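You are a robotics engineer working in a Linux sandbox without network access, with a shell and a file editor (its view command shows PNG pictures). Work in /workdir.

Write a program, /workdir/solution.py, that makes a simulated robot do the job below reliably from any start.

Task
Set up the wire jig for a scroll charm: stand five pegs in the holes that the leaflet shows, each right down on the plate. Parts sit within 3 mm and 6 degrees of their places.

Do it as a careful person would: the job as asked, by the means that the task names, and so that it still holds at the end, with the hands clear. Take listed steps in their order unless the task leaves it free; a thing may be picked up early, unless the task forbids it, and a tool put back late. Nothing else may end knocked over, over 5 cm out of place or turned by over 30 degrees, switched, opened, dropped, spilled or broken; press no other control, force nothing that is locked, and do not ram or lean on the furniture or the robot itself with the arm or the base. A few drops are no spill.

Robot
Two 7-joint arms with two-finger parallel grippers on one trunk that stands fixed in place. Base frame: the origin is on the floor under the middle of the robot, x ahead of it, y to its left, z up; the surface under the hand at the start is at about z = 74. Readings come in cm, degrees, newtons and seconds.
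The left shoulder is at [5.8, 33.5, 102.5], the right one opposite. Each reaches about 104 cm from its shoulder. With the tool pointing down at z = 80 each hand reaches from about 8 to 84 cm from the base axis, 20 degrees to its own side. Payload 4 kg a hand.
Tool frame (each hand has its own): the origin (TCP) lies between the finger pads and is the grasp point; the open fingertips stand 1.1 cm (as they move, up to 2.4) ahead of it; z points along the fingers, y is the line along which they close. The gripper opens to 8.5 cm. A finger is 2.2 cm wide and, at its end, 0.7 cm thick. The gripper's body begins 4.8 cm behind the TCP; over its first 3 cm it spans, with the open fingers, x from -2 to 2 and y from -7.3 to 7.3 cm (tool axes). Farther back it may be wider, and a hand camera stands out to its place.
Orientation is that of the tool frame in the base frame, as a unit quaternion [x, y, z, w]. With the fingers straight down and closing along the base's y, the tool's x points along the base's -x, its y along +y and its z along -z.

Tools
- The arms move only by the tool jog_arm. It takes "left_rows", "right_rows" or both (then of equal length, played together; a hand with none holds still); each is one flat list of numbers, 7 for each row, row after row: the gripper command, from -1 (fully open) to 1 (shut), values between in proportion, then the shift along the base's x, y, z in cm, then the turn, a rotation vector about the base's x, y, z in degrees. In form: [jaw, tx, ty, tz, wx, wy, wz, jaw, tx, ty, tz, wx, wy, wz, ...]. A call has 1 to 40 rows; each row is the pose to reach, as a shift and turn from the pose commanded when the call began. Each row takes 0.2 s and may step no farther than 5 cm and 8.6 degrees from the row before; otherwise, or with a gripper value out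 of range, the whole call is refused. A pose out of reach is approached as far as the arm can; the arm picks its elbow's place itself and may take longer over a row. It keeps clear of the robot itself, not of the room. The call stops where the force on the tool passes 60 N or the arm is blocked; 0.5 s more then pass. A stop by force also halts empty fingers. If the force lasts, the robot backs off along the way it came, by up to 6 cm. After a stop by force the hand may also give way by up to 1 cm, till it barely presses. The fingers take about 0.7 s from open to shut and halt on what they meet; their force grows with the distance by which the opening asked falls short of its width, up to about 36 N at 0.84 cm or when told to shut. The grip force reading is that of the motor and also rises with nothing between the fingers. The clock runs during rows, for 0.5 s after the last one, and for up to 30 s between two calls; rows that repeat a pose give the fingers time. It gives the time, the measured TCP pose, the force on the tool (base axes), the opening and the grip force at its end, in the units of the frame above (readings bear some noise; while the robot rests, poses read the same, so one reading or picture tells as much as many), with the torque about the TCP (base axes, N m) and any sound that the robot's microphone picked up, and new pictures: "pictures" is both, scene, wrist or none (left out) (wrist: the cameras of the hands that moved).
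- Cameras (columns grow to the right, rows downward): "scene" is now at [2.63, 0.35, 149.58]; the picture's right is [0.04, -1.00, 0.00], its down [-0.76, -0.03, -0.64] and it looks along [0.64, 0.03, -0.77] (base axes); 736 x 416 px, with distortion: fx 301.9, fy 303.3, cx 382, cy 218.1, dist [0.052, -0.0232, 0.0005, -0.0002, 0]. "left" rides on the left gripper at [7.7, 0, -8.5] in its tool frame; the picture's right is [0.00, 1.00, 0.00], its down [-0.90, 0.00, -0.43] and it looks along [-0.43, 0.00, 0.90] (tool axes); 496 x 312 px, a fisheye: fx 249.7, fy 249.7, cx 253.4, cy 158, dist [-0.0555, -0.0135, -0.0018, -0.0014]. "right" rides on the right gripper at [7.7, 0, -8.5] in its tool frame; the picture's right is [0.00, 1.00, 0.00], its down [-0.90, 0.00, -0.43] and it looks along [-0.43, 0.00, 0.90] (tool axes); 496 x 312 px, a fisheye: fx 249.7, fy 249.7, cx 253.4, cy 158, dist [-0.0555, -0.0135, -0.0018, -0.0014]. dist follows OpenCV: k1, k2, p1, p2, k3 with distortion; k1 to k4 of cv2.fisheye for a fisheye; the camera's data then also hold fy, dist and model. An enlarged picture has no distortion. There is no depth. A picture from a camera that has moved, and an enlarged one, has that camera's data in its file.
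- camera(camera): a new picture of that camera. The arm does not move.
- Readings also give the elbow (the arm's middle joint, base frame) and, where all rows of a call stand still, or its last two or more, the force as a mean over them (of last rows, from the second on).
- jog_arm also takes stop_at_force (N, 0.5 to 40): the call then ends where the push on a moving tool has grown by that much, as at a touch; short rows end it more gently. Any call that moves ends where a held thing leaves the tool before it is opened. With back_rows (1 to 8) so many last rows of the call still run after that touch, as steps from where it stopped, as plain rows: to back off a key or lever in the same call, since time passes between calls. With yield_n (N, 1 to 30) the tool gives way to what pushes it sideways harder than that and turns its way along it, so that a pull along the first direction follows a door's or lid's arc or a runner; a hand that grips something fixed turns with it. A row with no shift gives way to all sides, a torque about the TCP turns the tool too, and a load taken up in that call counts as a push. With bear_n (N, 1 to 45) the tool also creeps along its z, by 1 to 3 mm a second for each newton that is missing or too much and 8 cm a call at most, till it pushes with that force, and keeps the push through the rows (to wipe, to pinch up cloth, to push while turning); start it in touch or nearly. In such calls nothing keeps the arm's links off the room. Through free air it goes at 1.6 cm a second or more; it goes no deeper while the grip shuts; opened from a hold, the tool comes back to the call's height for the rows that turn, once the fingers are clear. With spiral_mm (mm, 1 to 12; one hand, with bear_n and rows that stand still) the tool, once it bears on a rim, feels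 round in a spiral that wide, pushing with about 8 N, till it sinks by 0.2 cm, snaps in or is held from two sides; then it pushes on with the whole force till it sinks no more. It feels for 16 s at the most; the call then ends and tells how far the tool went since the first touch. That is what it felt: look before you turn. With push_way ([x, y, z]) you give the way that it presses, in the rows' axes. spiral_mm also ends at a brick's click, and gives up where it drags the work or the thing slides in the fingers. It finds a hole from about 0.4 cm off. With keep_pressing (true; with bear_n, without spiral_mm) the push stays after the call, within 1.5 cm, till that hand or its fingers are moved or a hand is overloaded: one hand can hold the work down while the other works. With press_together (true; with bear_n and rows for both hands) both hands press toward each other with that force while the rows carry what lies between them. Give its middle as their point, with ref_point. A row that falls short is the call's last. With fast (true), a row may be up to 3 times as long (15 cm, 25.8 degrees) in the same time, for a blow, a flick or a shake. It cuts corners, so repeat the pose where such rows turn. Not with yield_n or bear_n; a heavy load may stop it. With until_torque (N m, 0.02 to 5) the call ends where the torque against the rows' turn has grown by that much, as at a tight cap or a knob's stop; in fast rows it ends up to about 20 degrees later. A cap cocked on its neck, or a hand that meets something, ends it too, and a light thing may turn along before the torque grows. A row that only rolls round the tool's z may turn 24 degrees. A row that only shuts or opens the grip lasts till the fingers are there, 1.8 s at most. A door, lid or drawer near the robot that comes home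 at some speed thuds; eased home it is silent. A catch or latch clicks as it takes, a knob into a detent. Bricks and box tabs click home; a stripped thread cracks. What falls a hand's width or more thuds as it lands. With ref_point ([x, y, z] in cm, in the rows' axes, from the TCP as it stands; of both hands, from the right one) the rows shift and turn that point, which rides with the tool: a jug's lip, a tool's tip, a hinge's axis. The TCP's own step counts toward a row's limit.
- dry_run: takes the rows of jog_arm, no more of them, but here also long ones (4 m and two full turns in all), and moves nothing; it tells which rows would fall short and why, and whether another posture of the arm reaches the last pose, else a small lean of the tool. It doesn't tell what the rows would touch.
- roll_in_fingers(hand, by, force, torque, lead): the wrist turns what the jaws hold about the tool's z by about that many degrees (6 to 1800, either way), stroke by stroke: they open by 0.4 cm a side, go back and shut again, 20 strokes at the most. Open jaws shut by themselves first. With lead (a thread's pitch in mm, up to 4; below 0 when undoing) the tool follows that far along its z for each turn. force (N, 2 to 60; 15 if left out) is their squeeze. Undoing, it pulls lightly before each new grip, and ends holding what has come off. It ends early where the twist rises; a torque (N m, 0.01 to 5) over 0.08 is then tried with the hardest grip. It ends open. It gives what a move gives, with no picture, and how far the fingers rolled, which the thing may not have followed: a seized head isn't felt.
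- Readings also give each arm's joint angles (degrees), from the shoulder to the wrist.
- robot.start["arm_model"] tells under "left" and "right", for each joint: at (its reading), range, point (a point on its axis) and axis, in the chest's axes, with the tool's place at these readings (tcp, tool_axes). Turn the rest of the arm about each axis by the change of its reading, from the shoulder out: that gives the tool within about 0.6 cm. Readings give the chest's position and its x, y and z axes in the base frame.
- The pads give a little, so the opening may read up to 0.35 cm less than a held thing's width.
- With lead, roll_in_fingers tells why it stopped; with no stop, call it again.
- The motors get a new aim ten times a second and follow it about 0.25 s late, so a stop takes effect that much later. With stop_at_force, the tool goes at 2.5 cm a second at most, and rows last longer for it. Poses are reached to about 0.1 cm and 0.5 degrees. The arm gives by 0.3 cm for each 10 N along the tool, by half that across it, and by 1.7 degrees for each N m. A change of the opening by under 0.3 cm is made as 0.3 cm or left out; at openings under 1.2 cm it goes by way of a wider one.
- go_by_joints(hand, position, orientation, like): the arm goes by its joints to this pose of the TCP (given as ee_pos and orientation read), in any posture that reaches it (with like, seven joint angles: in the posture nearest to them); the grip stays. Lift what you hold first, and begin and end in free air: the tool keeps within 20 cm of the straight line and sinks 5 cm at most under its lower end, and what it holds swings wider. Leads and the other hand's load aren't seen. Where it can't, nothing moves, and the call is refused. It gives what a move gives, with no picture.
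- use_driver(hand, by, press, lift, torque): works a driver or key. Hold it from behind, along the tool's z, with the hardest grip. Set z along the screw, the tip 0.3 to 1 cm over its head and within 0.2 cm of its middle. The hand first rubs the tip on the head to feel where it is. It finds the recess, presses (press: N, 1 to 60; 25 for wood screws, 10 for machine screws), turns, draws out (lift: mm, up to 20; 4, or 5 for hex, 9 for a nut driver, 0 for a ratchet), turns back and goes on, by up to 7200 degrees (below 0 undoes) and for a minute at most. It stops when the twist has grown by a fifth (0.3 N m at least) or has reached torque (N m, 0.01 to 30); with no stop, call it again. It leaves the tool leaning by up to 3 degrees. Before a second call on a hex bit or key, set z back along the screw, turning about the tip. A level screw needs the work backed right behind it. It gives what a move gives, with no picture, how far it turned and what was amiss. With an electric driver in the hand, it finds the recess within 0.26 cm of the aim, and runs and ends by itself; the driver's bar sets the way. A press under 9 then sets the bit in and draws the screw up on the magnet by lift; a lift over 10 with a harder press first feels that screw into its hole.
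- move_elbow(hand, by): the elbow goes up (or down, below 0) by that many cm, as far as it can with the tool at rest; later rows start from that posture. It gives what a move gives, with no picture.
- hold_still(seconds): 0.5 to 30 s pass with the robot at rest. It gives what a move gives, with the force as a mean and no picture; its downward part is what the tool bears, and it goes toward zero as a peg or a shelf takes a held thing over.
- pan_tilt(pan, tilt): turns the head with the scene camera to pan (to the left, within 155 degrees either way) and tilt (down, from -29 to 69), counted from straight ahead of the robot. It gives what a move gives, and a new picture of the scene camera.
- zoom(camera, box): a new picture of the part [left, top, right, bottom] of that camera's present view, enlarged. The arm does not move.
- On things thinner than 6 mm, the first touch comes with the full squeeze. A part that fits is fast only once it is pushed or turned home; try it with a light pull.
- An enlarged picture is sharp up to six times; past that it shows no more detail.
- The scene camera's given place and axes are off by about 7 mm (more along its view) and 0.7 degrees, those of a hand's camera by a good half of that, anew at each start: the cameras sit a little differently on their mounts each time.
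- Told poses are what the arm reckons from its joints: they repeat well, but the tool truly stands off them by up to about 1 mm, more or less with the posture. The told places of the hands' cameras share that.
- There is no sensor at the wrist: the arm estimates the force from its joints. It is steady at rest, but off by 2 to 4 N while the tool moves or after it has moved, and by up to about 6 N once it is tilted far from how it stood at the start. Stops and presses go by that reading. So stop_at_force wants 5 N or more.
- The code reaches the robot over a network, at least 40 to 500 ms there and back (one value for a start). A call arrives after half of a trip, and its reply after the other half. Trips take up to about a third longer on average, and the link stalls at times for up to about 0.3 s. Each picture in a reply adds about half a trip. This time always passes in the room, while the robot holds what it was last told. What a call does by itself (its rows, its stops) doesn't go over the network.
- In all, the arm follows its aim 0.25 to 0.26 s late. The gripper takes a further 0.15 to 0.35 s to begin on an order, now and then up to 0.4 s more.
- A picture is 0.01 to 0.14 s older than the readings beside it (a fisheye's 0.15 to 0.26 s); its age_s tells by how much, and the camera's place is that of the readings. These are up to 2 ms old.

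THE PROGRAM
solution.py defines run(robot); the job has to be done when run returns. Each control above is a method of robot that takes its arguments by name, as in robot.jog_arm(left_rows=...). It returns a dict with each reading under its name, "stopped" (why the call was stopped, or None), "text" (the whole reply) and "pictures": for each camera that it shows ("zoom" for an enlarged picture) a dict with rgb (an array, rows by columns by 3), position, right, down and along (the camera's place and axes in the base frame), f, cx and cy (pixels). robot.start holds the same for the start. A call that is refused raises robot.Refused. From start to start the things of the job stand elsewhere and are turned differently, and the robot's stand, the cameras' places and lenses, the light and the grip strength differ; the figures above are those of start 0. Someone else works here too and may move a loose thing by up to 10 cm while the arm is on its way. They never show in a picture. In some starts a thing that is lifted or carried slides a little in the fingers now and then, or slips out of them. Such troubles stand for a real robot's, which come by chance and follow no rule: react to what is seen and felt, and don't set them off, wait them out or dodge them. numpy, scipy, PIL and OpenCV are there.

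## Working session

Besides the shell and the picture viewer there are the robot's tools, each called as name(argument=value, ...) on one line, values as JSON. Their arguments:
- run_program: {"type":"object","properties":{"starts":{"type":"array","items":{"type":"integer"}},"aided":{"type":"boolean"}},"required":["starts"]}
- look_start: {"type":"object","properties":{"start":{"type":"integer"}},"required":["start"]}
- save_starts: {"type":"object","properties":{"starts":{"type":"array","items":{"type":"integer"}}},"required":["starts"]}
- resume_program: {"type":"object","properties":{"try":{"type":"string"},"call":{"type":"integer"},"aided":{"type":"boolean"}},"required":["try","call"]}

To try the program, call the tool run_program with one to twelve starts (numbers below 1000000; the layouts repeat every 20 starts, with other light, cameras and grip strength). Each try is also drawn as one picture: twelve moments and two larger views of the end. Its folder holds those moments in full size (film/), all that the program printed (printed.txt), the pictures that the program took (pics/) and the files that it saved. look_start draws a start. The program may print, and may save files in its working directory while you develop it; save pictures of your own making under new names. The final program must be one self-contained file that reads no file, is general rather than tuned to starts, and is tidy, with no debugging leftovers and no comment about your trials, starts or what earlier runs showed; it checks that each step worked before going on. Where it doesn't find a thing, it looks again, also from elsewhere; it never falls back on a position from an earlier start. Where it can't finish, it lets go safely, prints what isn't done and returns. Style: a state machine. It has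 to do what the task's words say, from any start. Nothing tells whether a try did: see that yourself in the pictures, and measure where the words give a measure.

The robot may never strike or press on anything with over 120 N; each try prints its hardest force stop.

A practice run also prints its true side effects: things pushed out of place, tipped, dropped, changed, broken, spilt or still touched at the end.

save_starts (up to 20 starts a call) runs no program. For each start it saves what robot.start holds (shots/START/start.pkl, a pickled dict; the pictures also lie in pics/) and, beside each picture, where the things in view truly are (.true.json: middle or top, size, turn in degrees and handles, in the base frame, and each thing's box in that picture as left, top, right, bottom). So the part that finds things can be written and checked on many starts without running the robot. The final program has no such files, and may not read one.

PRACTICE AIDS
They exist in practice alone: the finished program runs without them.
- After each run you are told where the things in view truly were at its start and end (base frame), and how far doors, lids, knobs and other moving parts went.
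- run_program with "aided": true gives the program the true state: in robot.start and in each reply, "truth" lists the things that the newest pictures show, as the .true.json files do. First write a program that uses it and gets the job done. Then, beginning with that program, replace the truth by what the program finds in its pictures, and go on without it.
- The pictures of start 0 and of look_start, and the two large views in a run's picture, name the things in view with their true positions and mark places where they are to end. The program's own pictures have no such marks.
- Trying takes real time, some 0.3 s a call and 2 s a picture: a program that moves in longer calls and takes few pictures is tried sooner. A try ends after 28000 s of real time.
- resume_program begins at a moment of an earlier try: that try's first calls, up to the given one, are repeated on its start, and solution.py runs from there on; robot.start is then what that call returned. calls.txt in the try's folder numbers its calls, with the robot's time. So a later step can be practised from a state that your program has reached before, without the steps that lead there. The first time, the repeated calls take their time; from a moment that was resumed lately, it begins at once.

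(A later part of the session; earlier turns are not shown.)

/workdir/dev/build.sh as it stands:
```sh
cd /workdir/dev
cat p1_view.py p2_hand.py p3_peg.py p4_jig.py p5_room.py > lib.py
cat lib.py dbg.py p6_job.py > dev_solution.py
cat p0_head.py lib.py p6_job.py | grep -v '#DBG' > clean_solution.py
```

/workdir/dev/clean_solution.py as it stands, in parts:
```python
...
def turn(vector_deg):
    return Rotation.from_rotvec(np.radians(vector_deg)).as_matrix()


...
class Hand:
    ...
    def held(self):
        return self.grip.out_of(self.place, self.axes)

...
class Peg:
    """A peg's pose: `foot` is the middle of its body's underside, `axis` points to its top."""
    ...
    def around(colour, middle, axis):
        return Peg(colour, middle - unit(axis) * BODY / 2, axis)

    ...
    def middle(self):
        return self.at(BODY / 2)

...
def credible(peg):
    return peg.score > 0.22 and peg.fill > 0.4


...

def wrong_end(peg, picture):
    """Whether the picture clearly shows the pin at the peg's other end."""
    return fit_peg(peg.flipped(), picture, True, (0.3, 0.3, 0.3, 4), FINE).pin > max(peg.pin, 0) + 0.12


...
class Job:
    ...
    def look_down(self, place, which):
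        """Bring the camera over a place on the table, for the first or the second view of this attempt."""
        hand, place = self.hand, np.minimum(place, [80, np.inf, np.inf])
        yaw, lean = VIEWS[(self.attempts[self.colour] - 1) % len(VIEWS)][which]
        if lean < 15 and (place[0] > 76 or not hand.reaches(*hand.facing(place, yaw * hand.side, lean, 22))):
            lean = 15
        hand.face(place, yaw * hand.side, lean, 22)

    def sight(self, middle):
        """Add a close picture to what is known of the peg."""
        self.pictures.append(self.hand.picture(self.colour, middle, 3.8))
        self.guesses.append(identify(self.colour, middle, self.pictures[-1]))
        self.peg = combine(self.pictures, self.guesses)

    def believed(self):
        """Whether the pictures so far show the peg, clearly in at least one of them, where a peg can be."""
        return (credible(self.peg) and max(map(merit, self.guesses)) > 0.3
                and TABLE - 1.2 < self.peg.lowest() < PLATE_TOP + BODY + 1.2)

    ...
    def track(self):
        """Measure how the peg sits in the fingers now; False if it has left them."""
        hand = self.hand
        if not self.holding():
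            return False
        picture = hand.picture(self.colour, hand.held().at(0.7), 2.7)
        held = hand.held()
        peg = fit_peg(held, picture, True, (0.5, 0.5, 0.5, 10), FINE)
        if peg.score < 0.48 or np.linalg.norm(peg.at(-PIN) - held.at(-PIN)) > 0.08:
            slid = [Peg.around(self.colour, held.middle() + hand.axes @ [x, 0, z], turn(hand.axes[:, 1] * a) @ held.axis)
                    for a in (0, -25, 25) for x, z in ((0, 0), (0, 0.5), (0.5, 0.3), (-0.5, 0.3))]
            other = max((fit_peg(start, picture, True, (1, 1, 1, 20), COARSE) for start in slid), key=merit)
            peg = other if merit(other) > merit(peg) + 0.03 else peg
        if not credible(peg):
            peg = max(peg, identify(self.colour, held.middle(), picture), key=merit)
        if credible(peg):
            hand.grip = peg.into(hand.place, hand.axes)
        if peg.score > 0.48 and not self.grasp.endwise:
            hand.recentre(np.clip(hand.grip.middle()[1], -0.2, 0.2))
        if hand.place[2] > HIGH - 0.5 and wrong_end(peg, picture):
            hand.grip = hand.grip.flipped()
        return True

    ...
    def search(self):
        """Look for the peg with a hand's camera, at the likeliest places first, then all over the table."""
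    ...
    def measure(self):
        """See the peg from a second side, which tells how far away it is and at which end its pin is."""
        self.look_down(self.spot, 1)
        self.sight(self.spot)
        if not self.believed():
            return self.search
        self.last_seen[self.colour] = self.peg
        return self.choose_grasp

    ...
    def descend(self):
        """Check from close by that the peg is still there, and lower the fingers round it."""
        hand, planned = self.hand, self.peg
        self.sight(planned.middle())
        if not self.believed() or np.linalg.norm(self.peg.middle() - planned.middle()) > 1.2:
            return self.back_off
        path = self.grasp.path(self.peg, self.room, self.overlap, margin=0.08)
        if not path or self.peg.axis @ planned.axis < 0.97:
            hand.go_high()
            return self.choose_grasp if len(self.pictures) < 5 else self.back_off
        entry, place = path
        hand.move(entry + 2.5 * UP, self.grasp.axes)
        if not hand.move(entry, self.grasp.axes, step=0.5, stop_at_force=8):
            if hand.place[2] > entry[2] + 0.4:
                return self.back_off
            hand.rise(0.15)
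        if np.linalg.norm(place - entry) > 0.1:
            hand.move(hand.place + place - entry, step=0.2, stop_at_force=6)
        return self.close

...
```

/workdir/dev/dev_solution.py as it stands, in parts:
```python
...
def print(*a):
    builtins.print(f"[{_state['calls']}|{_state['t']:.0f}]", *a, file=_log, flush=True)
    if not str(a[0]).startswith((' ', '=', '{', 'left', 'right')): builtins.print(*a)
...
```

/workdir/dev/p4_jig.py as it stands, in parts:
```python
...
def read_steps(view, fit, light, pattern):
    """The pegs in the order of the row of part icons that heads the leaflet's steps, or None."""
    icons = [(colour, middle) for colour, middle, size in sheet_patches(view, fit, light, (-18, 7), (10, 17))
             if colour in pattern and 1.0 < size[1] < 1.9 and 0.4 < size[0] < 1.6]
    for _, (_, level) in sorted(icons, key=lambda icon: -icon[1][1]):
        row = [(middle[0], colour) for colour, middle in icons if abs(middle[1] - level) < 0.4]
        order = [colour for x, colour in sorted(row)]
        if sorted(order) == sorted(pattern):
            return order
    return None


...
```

```bash
cd /workdir/dev; sed -n 161,240p /workdir/runs/022_start14/log.txt | grep -v "seated?" | cut -c1-170 | head -64
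```

```text
[367|729]    closed 1.59 1.59
[370|733]    multi-start: score 0.54 moved [-0.01 -0.01 -0.15]
[370|733]    #58 held yellow [59.43  5.12 81.91] tilt 90 hd 137 s 0.54 f 0.81 p 0.37 | hand [0.06 0.   2.93] lean 29.5 gap 1.59 | err [-0.   -0.07  0.11] tilt 90
[371|733]    set yaw 0 lean 29 room -0.03 clear 0.35
[376|748]    multi-start: score 0.59 moved [ 0.25  0.02 -0.13]
[376|748]    #59 held yellow [65.91 -4.09 80.61] tilt 2 hd -156 s 0.59 f 0.80 p 0.30 | hand [-0.08  0.02  3.15] lean 28.0 gap 1.57 | err [ 0.    0.3  -0.04] tilt 1
[379|751]    #60 held yellow [65.58 -4.2  77.67] tilt 1 hd -155 s 0.59 f 0.77 p 0.44 | hand [-0.06  0.01  3.14] lean 28.1 gap 1.57 | err [-0.03  0.2  -0.08] tilt 1
[379|751]    offset [-0.1  -0.06  0.01] miss [-0.03  0.01 -0.2 ]
[381|756]    #61 held yellow [65.61 -4.13 76.4 ] tilt 2 hd -144 s 0.50 f 0.68 p 0.02 | hand [-0.06  0.03  3.14] lean 28.1 gap 1.57 | err [-0.    0.26 -0.05] tilt 1
[381|756]    INSERT [ 0.04  0.05 -0.  ]
[385|762] == green 1
[387|769]    blocks [[64.9, -25.5, 69, 18.2, 5.2], [58.7, 22.7, 58, 18.1, 5.2]] spots [[67.8, -20.2]]
[390|773]    #62 seen green [ 66.99 -19.93  75.93] tilt 0 hd 59 s 0.61 f 0.88 p 0.00 | err [-0.11 -0.13  0.08] tilt 0
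[393|778]    #63 seen green [ 67.02 -19.93  75.93] tilt 0 hd 58 s 0.64 f 0.88 p 0.00 | err [-0.08 -0.13  0.08] tilt 0
[394|778]    grasp right yaw 0 lean 25 direct True endwise False spare 1.6 0 [ 66.45 -19.92  78.87] 0.0
[397|784]    #64 seen green [ 67.   -19.92  75.87] tilt 0 hd 69 s 0.50 f 0.92 p -0.01 | err [-0.1  -0.12  0.02] tilt 0
[400|792]    closed 2.0 1.99
[403|795]    #65 held green [ 67.02 -19.88  80.31] tilt 0 hd 91 s 0.59 f 0.69 p 0.23 | hand [0.76 0.   2.9 ] lean 25.0 gap 2.0 | err [-0.08 -0.07  0.06] tilt 0
[409|813]    TEST WALL [ 60.66 -34.75  74.  ] [ 58.87 -34.07  78.1 ]
[410|815]    LOST [ 61.62 -35.13  77.29]
[411|817] == green 2
[416|834]    blocks [[64.9, -25.5, 69, 18.3, 5.2], [58.7, 22.7, 58, 18.1, 5.2]] spots [[57.2, -33.3]]
[419|837]    #66 seen green [ 57.96 -33.72  76.01] tilt 180 hd 84 s 0.66 f 0.89 p 0.27 | err [-0.14 -0.02  0.06] tilt 180
[422|842]    #67 seen green [ 58.02 -33.75  75.99] tilt 180 hd 180 s 0.59 f 0.84 p 0.53 | err [-0.09 -0.05  0.04] tilt 180
[423|842]    MAKE ROOM yellow
[423|842] == yellow 4
[425|847]    blocks [[64.9, -25.5, 69, 18.2, 5.2], [58.7, 22.7, 58, 18.1, 5.2]] spots [[66.7, -4.6], [86.8, 14.3]]
[428|853]    #68 seen yellow [65.52 -4.5  76.43] tilt 0 hd 72 s 0.84 f 0.95 p -0.08 | err [-0.08 -0.1  -0.02] tilt 0
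[431|858]    #69 seen yellow [65.52 -4.54 76.48] tilt 0 hd 99 s 0.78 f 0.94 p 0.00 | err [-0.08 -0.14  0.03] tilt 0
[432|858]    grasp right yaw 0 lean 25 direct True endwise False spare 1.6 0 [64.94 -4.54 79.42] 0.0
[435|863]    #70 seen yellow [65.51 -4.48 76.43] tilt 0 hd 96 s 0.72 f 0.93 p -0.13 | err [-0.09 -0.08 -0.02] tilt 0
[438|870]    closed 1.59 1.59
[441|874]    #71 held yellow [65.48 -4.52 80.34] tilt 0 hd -106 s 0.60 f 0.75 p 0.29 | hand [0.72 0.   2.86] lean 24.9 gap 1.59 | err [-0.12 -0.12  0.09] tilt 0
[442|874]    lay down [57.35 -6.97 76.63] -139.73700272456492 -40.0
[449|897] == green 3
[454|910]    blocks [[64.9, -25.5, 69, 18.3, 5.2], [58.7, 22.7, 58, 18.1, 5.2]] spots [[57.2, -33.3]]
[458|914]    #72 seen green [ 58.   -33.74  76.06] tilt 180 hd -138 s 0.60 f 0.84 p 0.44 | err [-0.1  -0.04  0.11] tilt 180
[460|919]    #73 seen green [ 57.96 -33.72  75.97] tilt 180 hd 159 s 0.66 f 0.89 p 0.23 | err [-0.14 -0.02  0.02] tilt 180
[461|919]    grasp right yaw -180 lean -55 direct False endwise False spare 1.6 0 [ 56.84 -33.72  76.81] 0.0
[467|936]    #74 seen green [ 58.   -33.53  75.95] tilt 176 hd 14 s 0.79 f 0.89 p -0.01 | err [-0.07  0.18 -0.  ] tilt 180
[470|944]    closed 2.0 1.99
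[473|948]    multi-start: score 0.44 moved [-0.16  0.06 -0.01]
[473|948]    #75 held green [ 58.   -33.4   82.39] tilt 166 hd -9 s 0.77 f 0.87 p 0.16 | hand [-0.13  0.02  1.34] lean 139.3 gap 2.0 | err [ 0.01  0.08 -0.44] tilt 180
[474|948]    lay down [ 59.83 -12.97  76.73] -142.32531852233078 29.000000000000004
[478|963] == green 4
[483|976]    blocks [[64.9, -25.5, 69, 18.2, 5.2], [58.7, 22.7, 58, 18.1, 5.2]] spots [[57.9, -13.2]]
[486|981]    #76 seen green [ 59.41 -12.83  74.96] tilt 90 hd -142 s 0.56 f 0.96 p 0.28 | err [-0.04 -0.11 -0.04] tilt 90
[489|985]    #77 seen green [ 59.42 -12.88  75.02] tilt 90 hd -142 s 0.50 f 0.94 p 0.17 | err [-0.03 -0.16  0.03] tilt 90
[490|985]    grasp right yaw -142 lean -60 direct True endwise False spare 1.6 0 [ 57.38 -14.48  76.29] 0.0
[496|1002]    #78 seen green [ 59.2  -12.73  75.09] tilt 90 hd -142 s 0.45 f 0.87 p 0.32 | err [-0.26 -0.01  0.09] tilt 90
[499|1009]    closed 2.0 1.99
[502|1013]    multi-start: score 0.48 moved [-0.06  0.07 -0.02]
[502|1013]    #79 held green [ 59.06 -12.65  82.07] tilt 90 hd -141 s 0.48 f 0.69 p 0.32 | hand [ 0.23 -0.08  2.81] lean 30.2 gap 2.0 | err [-0.29 -0.03  0.07] tilt 90
[503|1013]    set yaw -30 lean 30 room -0.06 clear 0.31
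[508|1027]    #80 held green [72.15  2.16 80.71] tilt 1 hd 44 s 0.51 f 0.71 p 0.34 | hand [ 0.21 -0.    2.84] lean 30.2 gap 2.0 | err [-0.14 -0.04  0.06] tilt 1
[511|1030]    #81 held green [72.05  2.1  77.78] tilt 1 hd 43 s 0.54 f 0.71 p 0.34 | hand [ 0.21 -0.01  2.84] lean 30.2 gap 2.0 | err [-0.24  0.    0.03] tilt 1
[511|1030]    offset [-0.08  0.07 -0.  ] miss [-0.03  0.07 -0.33]
[514|1033]    #82 held green [72.05  2.15 78.11] tilt 1 hd 38 s 0.54 f 0.69 p 0.34 | hand [ 0.22 -0.01  2.83] lean 30.3 gap 2.0 | err [-0.25 -0.04  0.06] tilt 1
[514|1033]    offset [-0.06  0.04  0.01] miss [-0.   -0.02 -0.64]
[516|1038]    multi-start: score 0.47 moved [ 0.03 -0.02 -0.01]
[516|1038]    #83 held green [72.01  2.14 76.45] tilt 1 hd 73 s 0.47 f 0.57 p -0.16 | hand [ 0.2  -0.01  2.86] lean 30.1 gap 2.0 | err [-0.18 -0.06  0.  ] tilt 0
[516|1038]    INSERT [-0.02  0.01  0.04]
[521|1046] == yellow 5
[523|1053]    blocks [[64.9, -25.5, 69, 18.2, 5.2], [58.7, 22.7, 58, 18.1, 5.2]] spots [[57.8, -6.0], [86.8, 14.3]]
```

```bash
cd /workdir/dev; sed -n 225,250p /workdir/runs/022_start14/log.txt | grep -v "seated?" | cut -c1-190 | head -64; sed -n 1,200p /workdir/runs/022_start14/calls.txt | head -0; grep -n -i -E "thud|sound" /workdir/runs/022_start14/calls.txt | head
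```

```text
[516|1038]    #83 held green [72.01  2.14 76.45] tilt 1 hd 73 s 0.47 f 0.57 p -0.16 | hand [ 0.2  -0.01  2.86] lean 30.1 gap 2.0 | err [-0.18 -0.06  0.  ] tilt 0
[516|1038]    INSERT [-0.02  0.01  0.04]
[521|1046] == yellow 5
[523|1053]    blocks [[64.9, -25.5, 69, 18.2, 5.2], [58.7, 22.7, 58, 18.1, 5.2]] spots [[57.8, -6.0], [86.8, 14.3]]
[526|1058]    #84 seen yellow [59.27 -5.49 74.89] tilt 90 hd -139 s 0.54 f 0.95 p 0.14 | err [-0.17 -0.08  0.09] tilt 90
[529|1063]    #85 seen yellow [59.37 -5.53 74.84] tilt 89 hd -139 s 0.57 f 0.93 p 0.21 | err [-0.07 -0.13  0.04] tilt 90
[530|1063]    grasp right yaw -139 lean -59 direct True endwise False spare 1.6 0 [57.41 -7.24 76.3 ] 0.0
[536|1080]    #86 seen yellow [59.13 -5.42 74.92] tilt 90 hd -139 s 0.53 f 0.92 p 0.21 | err [-0.31 -0.02  0.12] tilt 90
[539|1088]    closed 1.59 1.59
[541|1092]    stop right [57.11 -7.08 83.25] 0.0 stopped in row 6 (right hand): the held thing left the tool; the commanded pose is now the measured one
[541|1092]    LOST [59.04 -5.4  81.88]
[541|1092] == yellow 6
[546|1107]    blocks [[64.9, -25.5, 69, 18.2, 5.2], [58.7, 22.7, 58, 18.1, 5.2]] spots [[86.8, 14.3]]
[549|1113]    #87 seen yellow [90.24 13.23 73.2 ] tilt 13 hd 165 s 0.66 f 0.97 p 0.01 | err [  8.34 -55.74  72.84] tilt 90
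[551|1117]    #88 seen yellow [89.68 17.7  72.85] tilt 15 hd -124 s 0.42 f 0.92 p 0.12 | err [  7.82 -51.39  72.49] tilt 90
[560|1140]    dry left yaw -5 lean -5 [75.2   0.26 86.44]  row 2, 3 (row 2: joint 4 at its end (1 is at the shoulder); short by 7.8 cm and 0.0 degrees; no clear posture reaches the last pose
[566|1148]    dry left yaw -5 lean -5 [75.2  16.26 86.44]  row 2, 3 (row 2: joint 4 at its end (1 is at the shoulder); short by 1.9 cm and 0.0 degrees; no clear posture reaches the last pose
[569|1152]    #89 seen yellow [92.11 12.5  73.42] tilt 16 hd 161 s 0.61 f 0.98 p -0.07 | err [ 10.19 -56.46  73.05] tilt 90
[571|1156]    #90 seen yellow [89.14 17.56 73.27] tilt 13 hd -136 s 0.59 f 0.80 p 0.00 | err [  7.26 -51.51  72.91] tilt 90
[576|1168]    dry right yaw 5 lean -5 [ 75.2  -16.14  86.52] : row 2, 3 (row 2: joint 4 at its end (1 is at the shoulder); short by 1.9 cm and 0.0 degrees; no clear posture reaches the last 
[586|1192]    posture left [ -62.6   55.8 -106.   100.7   53.2   97.1  114.7]
[594|1207] The yellow peg is not to be seen.
```

```bash
cd /workdir/dev; cat > t20.py <<'E'
import glob,re,numpy as np
rows=[]
for f in sorted(glob.glob('/workdir/runs/0[12]*_start*/log.txt')):
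    L=[l for l in open(f) if ' seen ' in l or ' grasp ' in l or '==' in l]
    for i,l in enumerate(L):
        if ' grasp ' in l and i>1 and ' seen ' in L[i-1] and ' seen ' in L[i-2]:
            P=[]
            for m in L[i-2:i]:
                v=np.array(re.search(r'seen \w+ \[([^\]]*)\]',m).group(1).split(),float)
                t,h=map(float,re.search(r'tilt (\S+) hd (\S+)',m).groups())
                t,h=np.radians([t,h])
                P.append(v+0.98*np.array([np.sin(t)*np.cos(h),np.sin(t)*np.sin(h),np.cos(t)]))
            rows.append((np.linalg.norm(P[0]-P[1]),f[14:26],L[i-2][:150].strip(),L[i-1][:150].strip()))
d=np.array([r[0] for r in rows]); print(len(d),np.percentile(d,[50,90,97,99]).round(2),(d>1.3).sum())
for r in sorted(rows)[-7:]: print(round(r[0],2),r[1]); print('  ',r[2]); print('  ',r[3])
E
python3 t20.py
```

```text
304 [0.09 0.3  0.56 0.78] 1
0.58 017_start1/l
   [507|860]    #139 seen green [71.57 -0.04 77.38] tilt 90 hd 80 s 0.50 f 0.81 p 0.27 | err [ 0.24 -0.09 -0.02] tilt 90
   [509|863]    #140 seen green [71.16 -0.06 77.76] tilt 89 hd 81 s 0.59 f 0.92 p 0.16 | err [-0.17 -0.12  0.37] tilt 90
0.66 017_start2/l
   [179|285]    #44 seen red [ 70.21 -12.27  75.57] tilt 108 hd 91 s 0.48 f 0.97 p 0.28 | err [ 0.31 -0.14 -0.37] tilt 104
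   [181|288]    #45 seen red [ 69.89 -11.91  75.94] tilt 105 hd 92 s 0.36 f 0.84 p 0.58 | err [-0.03  0.22  0.02] tilt 104
0.73 019_start10/
   [201|320]    #33 seen black [72.91 10.76 74.  ] tilt 86 hd 88 s 0.52 f 0.85 p 0.16 | err [ 0.43  0.11 -0.67] tilt 90
   [204|324]    #34 seen black [72.51 10.55 74.62] tilt 88 hd 87 s 0.54 f 0.83 p 0.41 | err [ 0.03 -0.11 -0.06] tilt 90
0.79 018_start3/l
   [260|401]    #45 seen black [86.51  0.91 75.96] tilt 92 hd 91 s 0.32 f 0.65 p 0.06 | err [ 15.9  -20.94   1.35] tilt 90
   [263|405]    #46 seen black [87.1   1.18 75.35] tilt 88 hd 96 s 0.37 f 0.75 p 0.02 | err [ 16.46 -20.67   0.77] tilt 90
1.02 017_start4/l
   [282|476]    #57 seen yellow [65.09  7.79 76.62] tilt 92 hd -81 s 0.46 f 0.97 p 0.25 | err [ 0.56  0.44 -0.6 ] tilt 89
   [284|479]    #58 seen yellow [64.51  7.38 77.32] tilt 91 hd -82 s 0.65 f 0.94 p 0.65 | err [-0.03  0.04  0.11] tilt 89
1.27 020_start8/l
   [493|746]    #72 seen yellow [81.2  33.57 74.01] tilt 90 hd -78 s 0.49 f 0.97 p 0.17 | err [ 0.7   0.33 -0.79] tilt 90
   [495|749]    #73 seen yellow [80.44 33.17 74.92] tilt 89 hd -79 s 0.43 f 0.91 p 0.24 | err [-0.08 -0.07  0.13] tilt 90
9.82 015_start11/
   [155|214]    #32 seen black [70.39 -1.68 76.58] tilt 167 hd -108 s 0.09 f 0.20 | err [ -0.84 -12.37   1.04] tilt 49
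   [158|217]    #33 seen black [68.26  6.73 75.85] tilt 90 hd 90 s 0.31 f 0.51 | err [-2.94 -3.42  0.75] tilt 49
```

```bash
cd /workdir/dev; python3 - <<'E'
def sub(f,a,b):
    s=open(f).read(); assert s.count(a)==1,(f,a,s.count(a)); open(f,'w').write(s.replace(a,b))
sub('p6_job.py','''        self.look_down(self.spot, 1)
        self.sight(self.spot)
        if not self.believed():
            return self.search
''','''        first = self.peg
        self.look_down(self.spot, 1)
        self.sight(self.spot)
        if not self.believed(first, 2.0):
            return self.search
''')
sub('p6_job.py','''    def believed(self):
        """Whether the pictures so far show the peg, clearly in at least one of them, where a peg can be."""
        return (credible(self.peg) and max(map(merit, self.guesses)) > 0.3
''','''    def believed(self, earlier, slack):
        """Whether the pictures show the peg, clearly in at least one, near its earlier sight and where a peg can be."""
        return (credible(self.peg) and max(map(merit, self.guesses)) > 0.3
                and np.linalg.norm(self.peg.middle() - earlier.middle()) < slack
''')
sub('p6_job.py','''        if not self.believed() or np.linalg.norm(self.peg.middle() - planned.middle()) > 1.2:
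''','''        if not self.believed(planned, 1.2):
''')
sub('p3_peg.py','''            slid = ''' if False else 'def wrong_end','def wrong_end')
sub('p6_job.py','''            slid = [Peg.around(self.colour, held.middle() + hand.axes @ [x, 0, z], turn(hand.axes[:, 1] * a) @ held.axis)
                    for a in (0, -25, 25) for x, z in ((0, 0), (0, 0.5), (0.5, 0.3), (-0.5, 0.3))]
''','''            slid = [Peg.around(self.colour, held.middle() + hand.axes @ shift, turn(hand.axes[:, 1] * a) @ held.axis)
                    for a in (0, -25, 25) for shift in ((0, 0, 0), (0, 0, 0.5), (0.5, 0, 0.3), (-0.5, 0, 0.3))]
''')
open('p0_head.py','w').write('''"""Sets up the wire jig: stands five pegs in the holes that the leaflet shows.

The head's camera finds the jig and reads the holes and their order off the leaflet. The jig's grid of holes
then serves to calibrate the cameras. Each peg is measured from close by, taken, measured again in the fingers,
lowered into its hole and checked. A peg that slips out is looked for and taken up again, however it lies.

The state machine is the class Job at the end. Lengths are in cm and angles in degrees, in the base frame.
"""

''')
E
cat build.sh; bash build.sh; python3 -m py_compile clean_solution.py && echo ok; awk 'length>120{print FILENAME": "FNR": "length}' clean_solution.py; grep -n -i -E "DBG|open\(|truth|show\(|Spy|pickle|import " clean_solution.py; wc -l clean_solution.py
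python3 - <<'E'
import ast,collections
src=open('/workdir/dev/clean_solution.py').read(); t=ast.parse(src)
loads=collections.Counter()
for n in ast.walk(t):
    if isinstance(n,ast.Name) and isinstance(n.ctx,ast.Load): loads[n.id]+=1
    if isinstance(n,ast.Attribute) and isinstance(n.ctx,ast.Load): loads[n.attr]+=1
for n in ast.walk(t):
    names=[]
    if isinstance(n,(ast.FunctionDef,ast.ClassDef)): names=[n.name]
    if isinstance(n,ast.Name) and isinstance(n.ctx,ast.Store): names=[n.id]
    if isinstance(n,ast.Attribute) and isinstance(n.ctx,ast.Store): names=[n.attr]
    if isinstance(n,ast.arg): names=[n.arg]
    if isinstance(n,ast.alias): names=[n.asname or n.name]
    for x in names:
        if not loads[x] and x not in('_','__init__'): print('unused',x,n.lineno)
# per-function unused locals/args
for f in ast.walk(t):
    if isinstance(f,ast.FunctionDef):
        ld={n.id for n in ast.walk(f) if isinstance(n,ast.Name) and isinstance(n.ctx,ast.Load)}
        st={n.id for n in ast.walk(f) if isinstance(n,ast.Name) and isinstance(n.ctx,ast.Store)}|{a.arg for a in f.args.args}
        u=st-ld-{'_','self'}
        if u: print(f.name,u)
import builtins
defined={n.id for n in ast.walk(t) if isinstance(n,ast.Name) and isinstance(n.ctx,ast.Store)}|{n.name for n in ast.walk(t) if isinstance(n,(ast.FunctionDef,ast.ClassDef))}|{n.arg for n in ast.walk(t) if isinstance(n,ast.arg)}|{n.asname or n.name for n in ast.walk(t) if isinstance(n,ast.alias)}|set(dir(builtins))|{'refusal'}
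print('undefined',{n.id for n in ast.walk(t) if isinstance(n,ast.Name) and isinstance(n.ctx,ast.Load)}-defined)
E
```

```text
cd /workdir/dev
cat p1_view.py p2_hand.py p3_peg.py p4_jig.py p5_room.py > lib.py
cat lib.py dbg.py p6_job.py > dev_solution.py
cat p0_head.py lib.py p6_job.py | grep -v '#DBG' > clean_solution.py
ok
10:from functools import lru_cache
12:import cv2
13:import numpy as np
14:from numpy.lib.stride_tricks import sliding_window_view
15:from scipy.optimize import least_squares
16:from scipy.spatial import cKDTree
17:from scipy.spatial.transform import Rotation
1503 clean_solution.py
unused run 1495
read_steps {'x'}
undefined set()
```

```bash
cd /workdir/dev; sed -i 's/order = \[colour for x, colour in sorted(row)\]/order = [colour for _, colour in sorted(row)]/' p4_jig.py; bash build.sh; cp clean_solution.py /workdir/solution.py; md5sum /workdir/solution.py; cat res.py
```

```text
d3726431ab35da7ea4f97ea01b4471cf  /workdir/solution.py
import sys,json,glob,re
for d in sys.argv[1:]:
    t=open(f'/workdir/runs/{d}/log.txt').read()
    seq=re.findall(r'== (\w+) (\d+)',t); mx={}
    for c,n in seq: mx[c]=int(n)
    print(d,mx,'slips',t.count('held thing left'),'lost',t.count('LOST'),'back',t.count('BACK'),'lay',t.count('lay down'),'miss',sum(float(re.findall(r'-?\d+\.\d*',l.split('INSERT')[1])[2])>0.6 for l in t.splitlines() if 'INSERT' in l),'|',t.splitlines()[-1][:80])
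```

run_program(starts=[100,121,142,163,184,205,226,247,268,289])

```text
start 100: the program ran to its end; ended at 394 s after 239 calls; force stops 0; side effects: none; picture: runs/023_start100/film.png
truly, at the start (base frame, cm): red jig peg middle [61.6, -32.7, 76.3], turned -107.0 degrees; blue jig peg middle [65.8, 25.7, 76.3], turned -120.0 degrees; green jig peg middle [65.1, -21.3, 76.3], turned -107.0 degrees; yellow jig peg middle [68.8, 30.9, 76.3], turned -120.0 degrees; black jig peg middle [62.8, 20.5, 76.3], turned -120.0 degrees; peg block middle [65.8, 25.7, 74.9], turned -120.0 degrees; purple jig peg middle [63.4, -27.0, 76.3], turned -107.0 degrees; peg block middle [63.4, -27.0, 74.9], turned -107.0 degrees
truly, at the end (base frame, cm): red jig peg middle [67.8, 2.2, 76.9], turned -122.0 degrees; blue jig peg middle [70.0, -2.2, 76.9], turned -120.0 degrees; green jig peg middle [72.2, 2.2, 76.9], turned -106.0 degrees; yellow jig peg middle [65.6, -4.4, 76.9], turned -120.0 degrees; black jig peg middle [74.4, -2.2, 76.9], turned 90.0 degrees; purple jig peg middle [63.3, -27.0, 76.3], turned -107.0 degrees; peg block middle [63.3, -27.1, 74.9], turned -107.0 degrees; peg block middle [65.8, 25.8, 74.9], turned -120.0 degrees
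All five pegs stand in their holes.

start 121: the program ran to its end; ended at 386 s after 250 calls; force stops 0; side effects: none; picture: runs/023_start121/film.png
truly, at the start (base frame, cm): red jig peg middle [66.8, -34.2, 76.3], turned -75.0 degrees; blue jig peg middle [56.8, 15.1, 76.3], turned -93.0 degrees; green jig peg middle [63.6, -22.6, 76.3], turned -75.0 degrees; yellow jig peg middle [57.1, 21.1, 76.3], turned -93.0 degrees; black jig peg middle [56.5, 9.1, 76.3], turned -93.0 degrees; purple jig peg middle [65.2, -28.4, 76.3], turned -75.0 degrees; peg block middle [56.8, 15.1, 74.9], turned -93.0 degrees; peg block middle [65.2, -28.4, 74.9], turned -75.0 degrees
truly, at the end (base frame, cm): red jig peg middle [67.8, 2.2, 76.9], turned -75.0 degrees; blue jig peg middle [70.0, -2.2, 76.9], turned -93.0 degrees; green jig peg middle [72.2, 2.2, 76.9], turned 25.0 degrees; yellow jig peg middle [65.6, -4.4, 76.9], turned -93.0 degrees; black jig peg middle [74.4, -2.2, 76.9], turned -93.0 degrees; purple jig peg middle [65.2, -28.4, 76.3], turned -75.0 degrees; peg block middle [65.2, -28.4, 74.9], turned -75.0 degrees; peg block middle [56.8, 15.1, 74.9], turned -93.0 degrees
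All five pegs stand in their holes.

start 142: the program ran to its end; ended at 336 s after 220 calls; force stops 0; side effects: none; picture: runs/023_start142/film.png
truly, at the start (base frame, cm): red jig peg middle [72.9, -27.4, 76.3], turned -84.0 degrees; blue jig peg middle [61.5, 22.4, 76.3], turned -92.0 degrees; green jig peg middle [71.6, -15.5, 76.3], turned -84.0 degrees; yellow jig peg middle [61.7, 28.4, 76.3], turned -92.0 degrees; black jig peg middle [61.3, 16.4, 76.3], turned -92.0 degrees; purple jig peg middle [72.3, -21.4, 76.3], turned -84.0 degrees; peg block middle [61.5, 22.4, 74.9], turned -92.0 degrees; peg block middle [72.3, -21.4, 74.9], turned -84.0 degrees
truly, at the end (base frame, cm): red jig peg middle [67.8, 2.2, 76.9], turned -81.0 degrees; blue jig peg middle [70.0, -2.2, 76.9], turned -92.0 degrees; green jig peg middle [72.2, 2.2, 76.9], turned -84.0 degrees; yellow jig peg middle [65.6, -4.4, 76.9], turned 45.0 degrees; black jig peg middle [74.4, -2.2, 76.9], turned -93.0 degrees; peg block middle [61.5, 22.4, 74.9], turned -92.0 degrees; purple jig peg middle [72.3, -21.4, 76.3], turned -84.0 degrees; peg block middle [72.3, -21.4, 74.9], turned -84.0 degrees
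All five pegs stand in their holes.

start 163: the program ran to its end; ended at 259 s after 193 calls; force stops 0; side effects: none; picture: runs/023_start163/film.png
truly, at the start (base frame, cm): red jig peg middle [58.6, -26.2, 76.3], turned -81.0 degrees; blue jig peg middle [66.5, 21.8, 76.3], turned -124.0 degrees; green jig peg middle [56.7, -14.4, 76.3], turned -81.0 degrees; yellow jig peg middle [69.9, 26.8, 76.3], turned -124.0 degrees; black jig peg middle [63.2, 16.8, 76.3], turned -124.0 degrees; purple jig peg middle [57.6, -20.3, 76.3], turned -81.0 degrees; peg block middle [57.6, -20.3, 74.9], turned -81.0 degrees; peg block middle [66.5, 21.8, 74.9], turned -124.0 degrees
truly, at the end (base frame, cm): red jig peg middle [67.8, 2.2, 76.9], turned -81.0 degrees; blue jig peg middle [70.0, -2.2, 76.9], turned -119.0 degrees; green jig peg middle [72.2, 2.2, 76.9], turned -81.0 degrees; yellow jig peg middle [65.6, -4.4, 76.9], turned -124.0 degrees; black jig peg middle [74.4, -2.2, 76.9], turned -125.0 degrees; purple jig peg middle [57.6, -20.2, 76.3], turned -81.0 degrees; peg block middle [57.7, -20.2, 74.9], turned -81.0 degrees; peg block middle [66.5, 21.8, 74.9], turned -124.0 degrees
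All five pegs stand in their holes.

start 184: the program ran to its end; ended at 285 s after 192 calls; force stops 0; side effects: none; picture: runs/023_start184/film.png
truly, at the start (base frame, cm): red jig peg middle [56.0, -26.4, 76.3], turned -107.0 degrees; blue jig peg middle [58.2, 26.4, 76.3], turned -116.0 degrees; green jig peg middle [59.5, -14.9, 76.3], turned -107.0 degrees; yellow jig peg middle [60.8, 31.8, 76.3], turned -116.0 degrees; black jig peg middle [55.5, 21.0, 76.3], turned -116.0 degrees; purple jig peg middle [57.7, -20.7, 76.3], turned -107.0 degrees; peg block middle [57.7, -20.7, 74.9], turned -107.0 degrees; peg block middle [58.2, 26.4, 74.9], turned -116.0 degrees
truly, at the end (base frame, cm): red jig peg middle [67.8, 2.2, 76.9], turned -107.0 degrees; blue jig peg middle [70.0, -2.2, 76.9], turned -115.0 degrees; green jig peg middle [72.2, 2.2, 76.9], turned -106.0 degrees; yellow jig peg middle [65.6, -4.4, 76.9], turned -116.0 degrees; black jig peg middle [74.4, -2.3, 76.9], turned -116.0 degrees; peg block middle [58.1, 26.5, 74.9], turned -116.0 degrees; purple jig peg middle [57.7, -20.6, 76.3], turned -107.0 degrees; peg block middle [57.8, -20.6, 74.9], turned -107.0 degrees
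All five pegs stand in their holes.

start 205: the program ran to its end; ended at 265 s after 189 calls; force stops 0; side effects: none; picture: runs/023_start205/film.png
truly, at the start (base frame, cm): red jig peg middle [72.3, -32.3, 76.3], turned -53.0 degrees; blue jig peg middle [58.4, 19.1, 76.3], turned -96.0 degrees; green jig peg middle [65.1, -22.7, 76.3], turned -53.0 degrees; yellow jig peg middle [59.1, 25.1, 76.3], turned -96.0 degrees; black jig peg middle [57.7, 13.2, 76.3], turned -96.0 degrees; peg block middle [58.4, 19.1, 74.9], turned -96.0 degrees; purple jig peg middle [68.7, -27.5, 76.3], turned -53.0 degrees; peg block middle [68.7, -27.5, 74.9], turned -53.0 degrees
truly, at the end (base frame, cm): red jig peg middle [67.8, 2.2, 76.9], turned -50.0 degrees; blue jig peg middle [70.0, -2.2, 76.9], turned -96.0 degrees; green jig peg middle [72.2, 2.2, 76.9], turned -53.0 degrees; yellow jig peg middle [65.6, -4.4, 76.9], turned -97.0 degrees; black jig peg middle [74.4, -2.2, 76.9], turned -98.0 degrees; peg block middle [58.4, 19.2, 74.9], turned -96.0 degrees; purple jig peg middle [68.7, -27.5, 76.3], turned -53.0 degrees; peg block middle [68.7, -27.5, 74.9], turned -53.0 degrees
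All five pegs stand in their holes.

start 226: the program ran to its end; ended at 267 s after 191 calls; force stops 0; side effects: none; picture: runs/023_start226/film.png
truly, at the start (base frame, cm): red jig peg middle [70.0, -27.2, 76.3], turned -100.0 degrees; blue jig peg middle [60.2, 25.5, 76.3], turned -82.0 degrees; green jig peg middle [72.0, -15.4, 76.3], turned -100.0 degrees; yellow jig peg middle [59.4, 31.4, 76.3], turned -82.0 degrees; black jig peg middle [61.0, 19.5, 76.3], turned -82.0 degrees; purple jig peg middle [71.0, -21.3, 76.3], turned -100.0 degrees; peg block middle [71.0, -21.3, 74.9], turned -100.0 degrees; peg block middle [60.2, 25.5, 74.9], turned -82.0 degrees
truly, at the end (base frame, cm): red jig peg middle [67.8, 2.2, 76.9], turned -100.0 degrees; blue jig peg middle [70.0, -2.3, 76.9], turned -82.0 degrees; green jig peg middle [72.2, 2.2, 76.9], turned -100.0 degrees; yellow jig peg middle [65.6, -4.4, 76.9], turned -82.0 degrees; black jig peg middle [74.4, -2.2, 76.9], turned -81.0 degrees; peg block middle [60.2, 25.4, 74.9], turned -82.0 degrees; purple jig peg middle [71.0, -21.3, 76.3], turned -100.0 degrees; peg block middle [71.0, -21.4, 74.9], turned -100.0 degrees
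All five pegs stand in their holes.

start 247: the program ran to its end; ended at 290 s after 197 calls; force stops 0; side effects: none; picture: runs/023_start247/film.png
truly, at the start (base frame, cm): red jig peg middle [64.4, -28.9, 76.3], turned -53.0 degrees; blue jig peg middle [66.6, 26.3, 76.3], turned -109.0 degrees; green jig peg middle [57.3, -19.3, 76.3], turned -53.0 degrees; yellow jig peg middle [68.5, 32.0, 76.3], turned -109.0 degrees; black jig peg middle [64.7, 20.6, 76.3], turned -109.0 degrees; purple jig peg middle [60.9, -24.1, 76.3], turned -53.0 degrees; peg block middle [66.6, 26.3, 74.9], turned -109.0 degrees; peg block middle [60.9, -24.1, 74.9], turned -53.0 degrees
truly, at the end (base frame, cm): red jig peg middle [67.8, 2.1, 76.9], turned -49.0 degrees; blue jig peg middle [70.0, -2.3, 76.9], turned -109.0 degrees; green jig peg middle [72.2, 2.2, 76.9], turned -54.0 degrees; yellow jig peg middle [65.6, -4.4, 76.9], turned -113.0 degrees; black jig peg middle [74.4, -2.2, 76.9], turned -109.0 degrees; purple jig peg middle [60.8, -24.1, 76.3], turned -54.0 degrees; peg block middle [60.8, -24.1, 74.9], turned -54.0 degrees; peg block middle [66.6, 26.2, 74.9], turned -109.0 degrees
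All five pegs stand in their holes.

start 268: the program ran to its end; ended at 237 s after 190 calls; force stops 0; side effects: none; picture: runs/023_start268/film.png
truly, at the start (base frame, cm): red jig peg middle [71.3, -30.9, 76.3], turned -87.0 degrees; blue jig peg middle [66.2, 28.2, 76.3], turned -120.0 degrees; green jig peg middle [70.5, -18.9, 76.3], turned -87.0 degrees; yellow jig peg middle [69.2, 33.4, 76.3], turned -120.0 degrees; black jig peg middle [63.2, 23.0, 76.3], turned -120.0 degrees; peg block middle [66.2, 28.2, 74.9], turned -120.0 degrees; purple jig peg middle [70.9, -24.9, 76.3], turned -87.0 degrees; peg block middle [70.9, -24.9, 74.9], turned -87.0 degrees
truly, at the end (base frame, cm): red jig peg middle [67.8, 2.2, 76.9], turned -86.0 degrees; blue jig peg middle [70.0, -2.2, 76.9], turned -120.0 degrees; green jig peg middle [72.2, 2.2, 76.9], turned -86.0 degrees; yellow jig peg middle [65.6, -4.4, 76.9], turned -120.0 degrees; black jig peg middle [74.4, -2.2, 76.9], turned -120.0 degrees; peg block middle [66.2, 28.2, 74.9], turned -120.0 degrees; purple jig peg middle [70.9, -24.9, 76.3], turned -87.0 degrees; peg block middle [70.9, -24.9, 74.9], turned -87.0 degrees
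All five pegs stand in their holes.

start 289: the program ran to its end; ended at 242 s after 203 calls; force stops 0; side effects: none; picture: runs/023_start289/film.png
truly, at the start (base frame, cm): red jig peg middle [58.4, -23.4, 76.3], turned -87.0 degrees; blue jig peg middle [62.8, 21.1, 76.3], turned -57.0 degrees; green jig peg middle [57.8, -11.4, 76.3], turned -87.0 degrees; yellow jig peg middle [59.5, 26.1, 76.3], turned -57.0 degrees; black jig peg middle [66.1, 16.0, 76.3], turned -57.0 degrees; peg block middle [62.8, 21.1, 74.9], turned -57.0 degrees; purple jig peg middle [58.1, -17.4, 76.3], turned -87.0 degrees; peg block middle [58.1, -17.4, 74.9], turned -87.0 degrees
truly, at the end (base frame, cm): red jig peg middle [67.8, 2.2, 76.9], turned -87.0 degrees; blue jig peg middle [70.0, -2.2, 76.9], turned -57.0 degrees; green jig peg middle [72.2, 2.2, 76.9], turned -87.0 degrees; yellow jig peg middle [65.6, -4.4, 76.9], turned -57.0 degrees; black jig peg middle [74.4, -2.2, 76.9], turned -58.0 degrees; purple jig peg middle [58.1, -17.4, 76.3], turned -87.0 degrees; peg block middle [62.8, 21.1, 74.9], turned -57.0 degrees; peg block middle [58.1, -17.4, 74.9], turned -87.0 degrees
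All five pegs stand in their holes.
```

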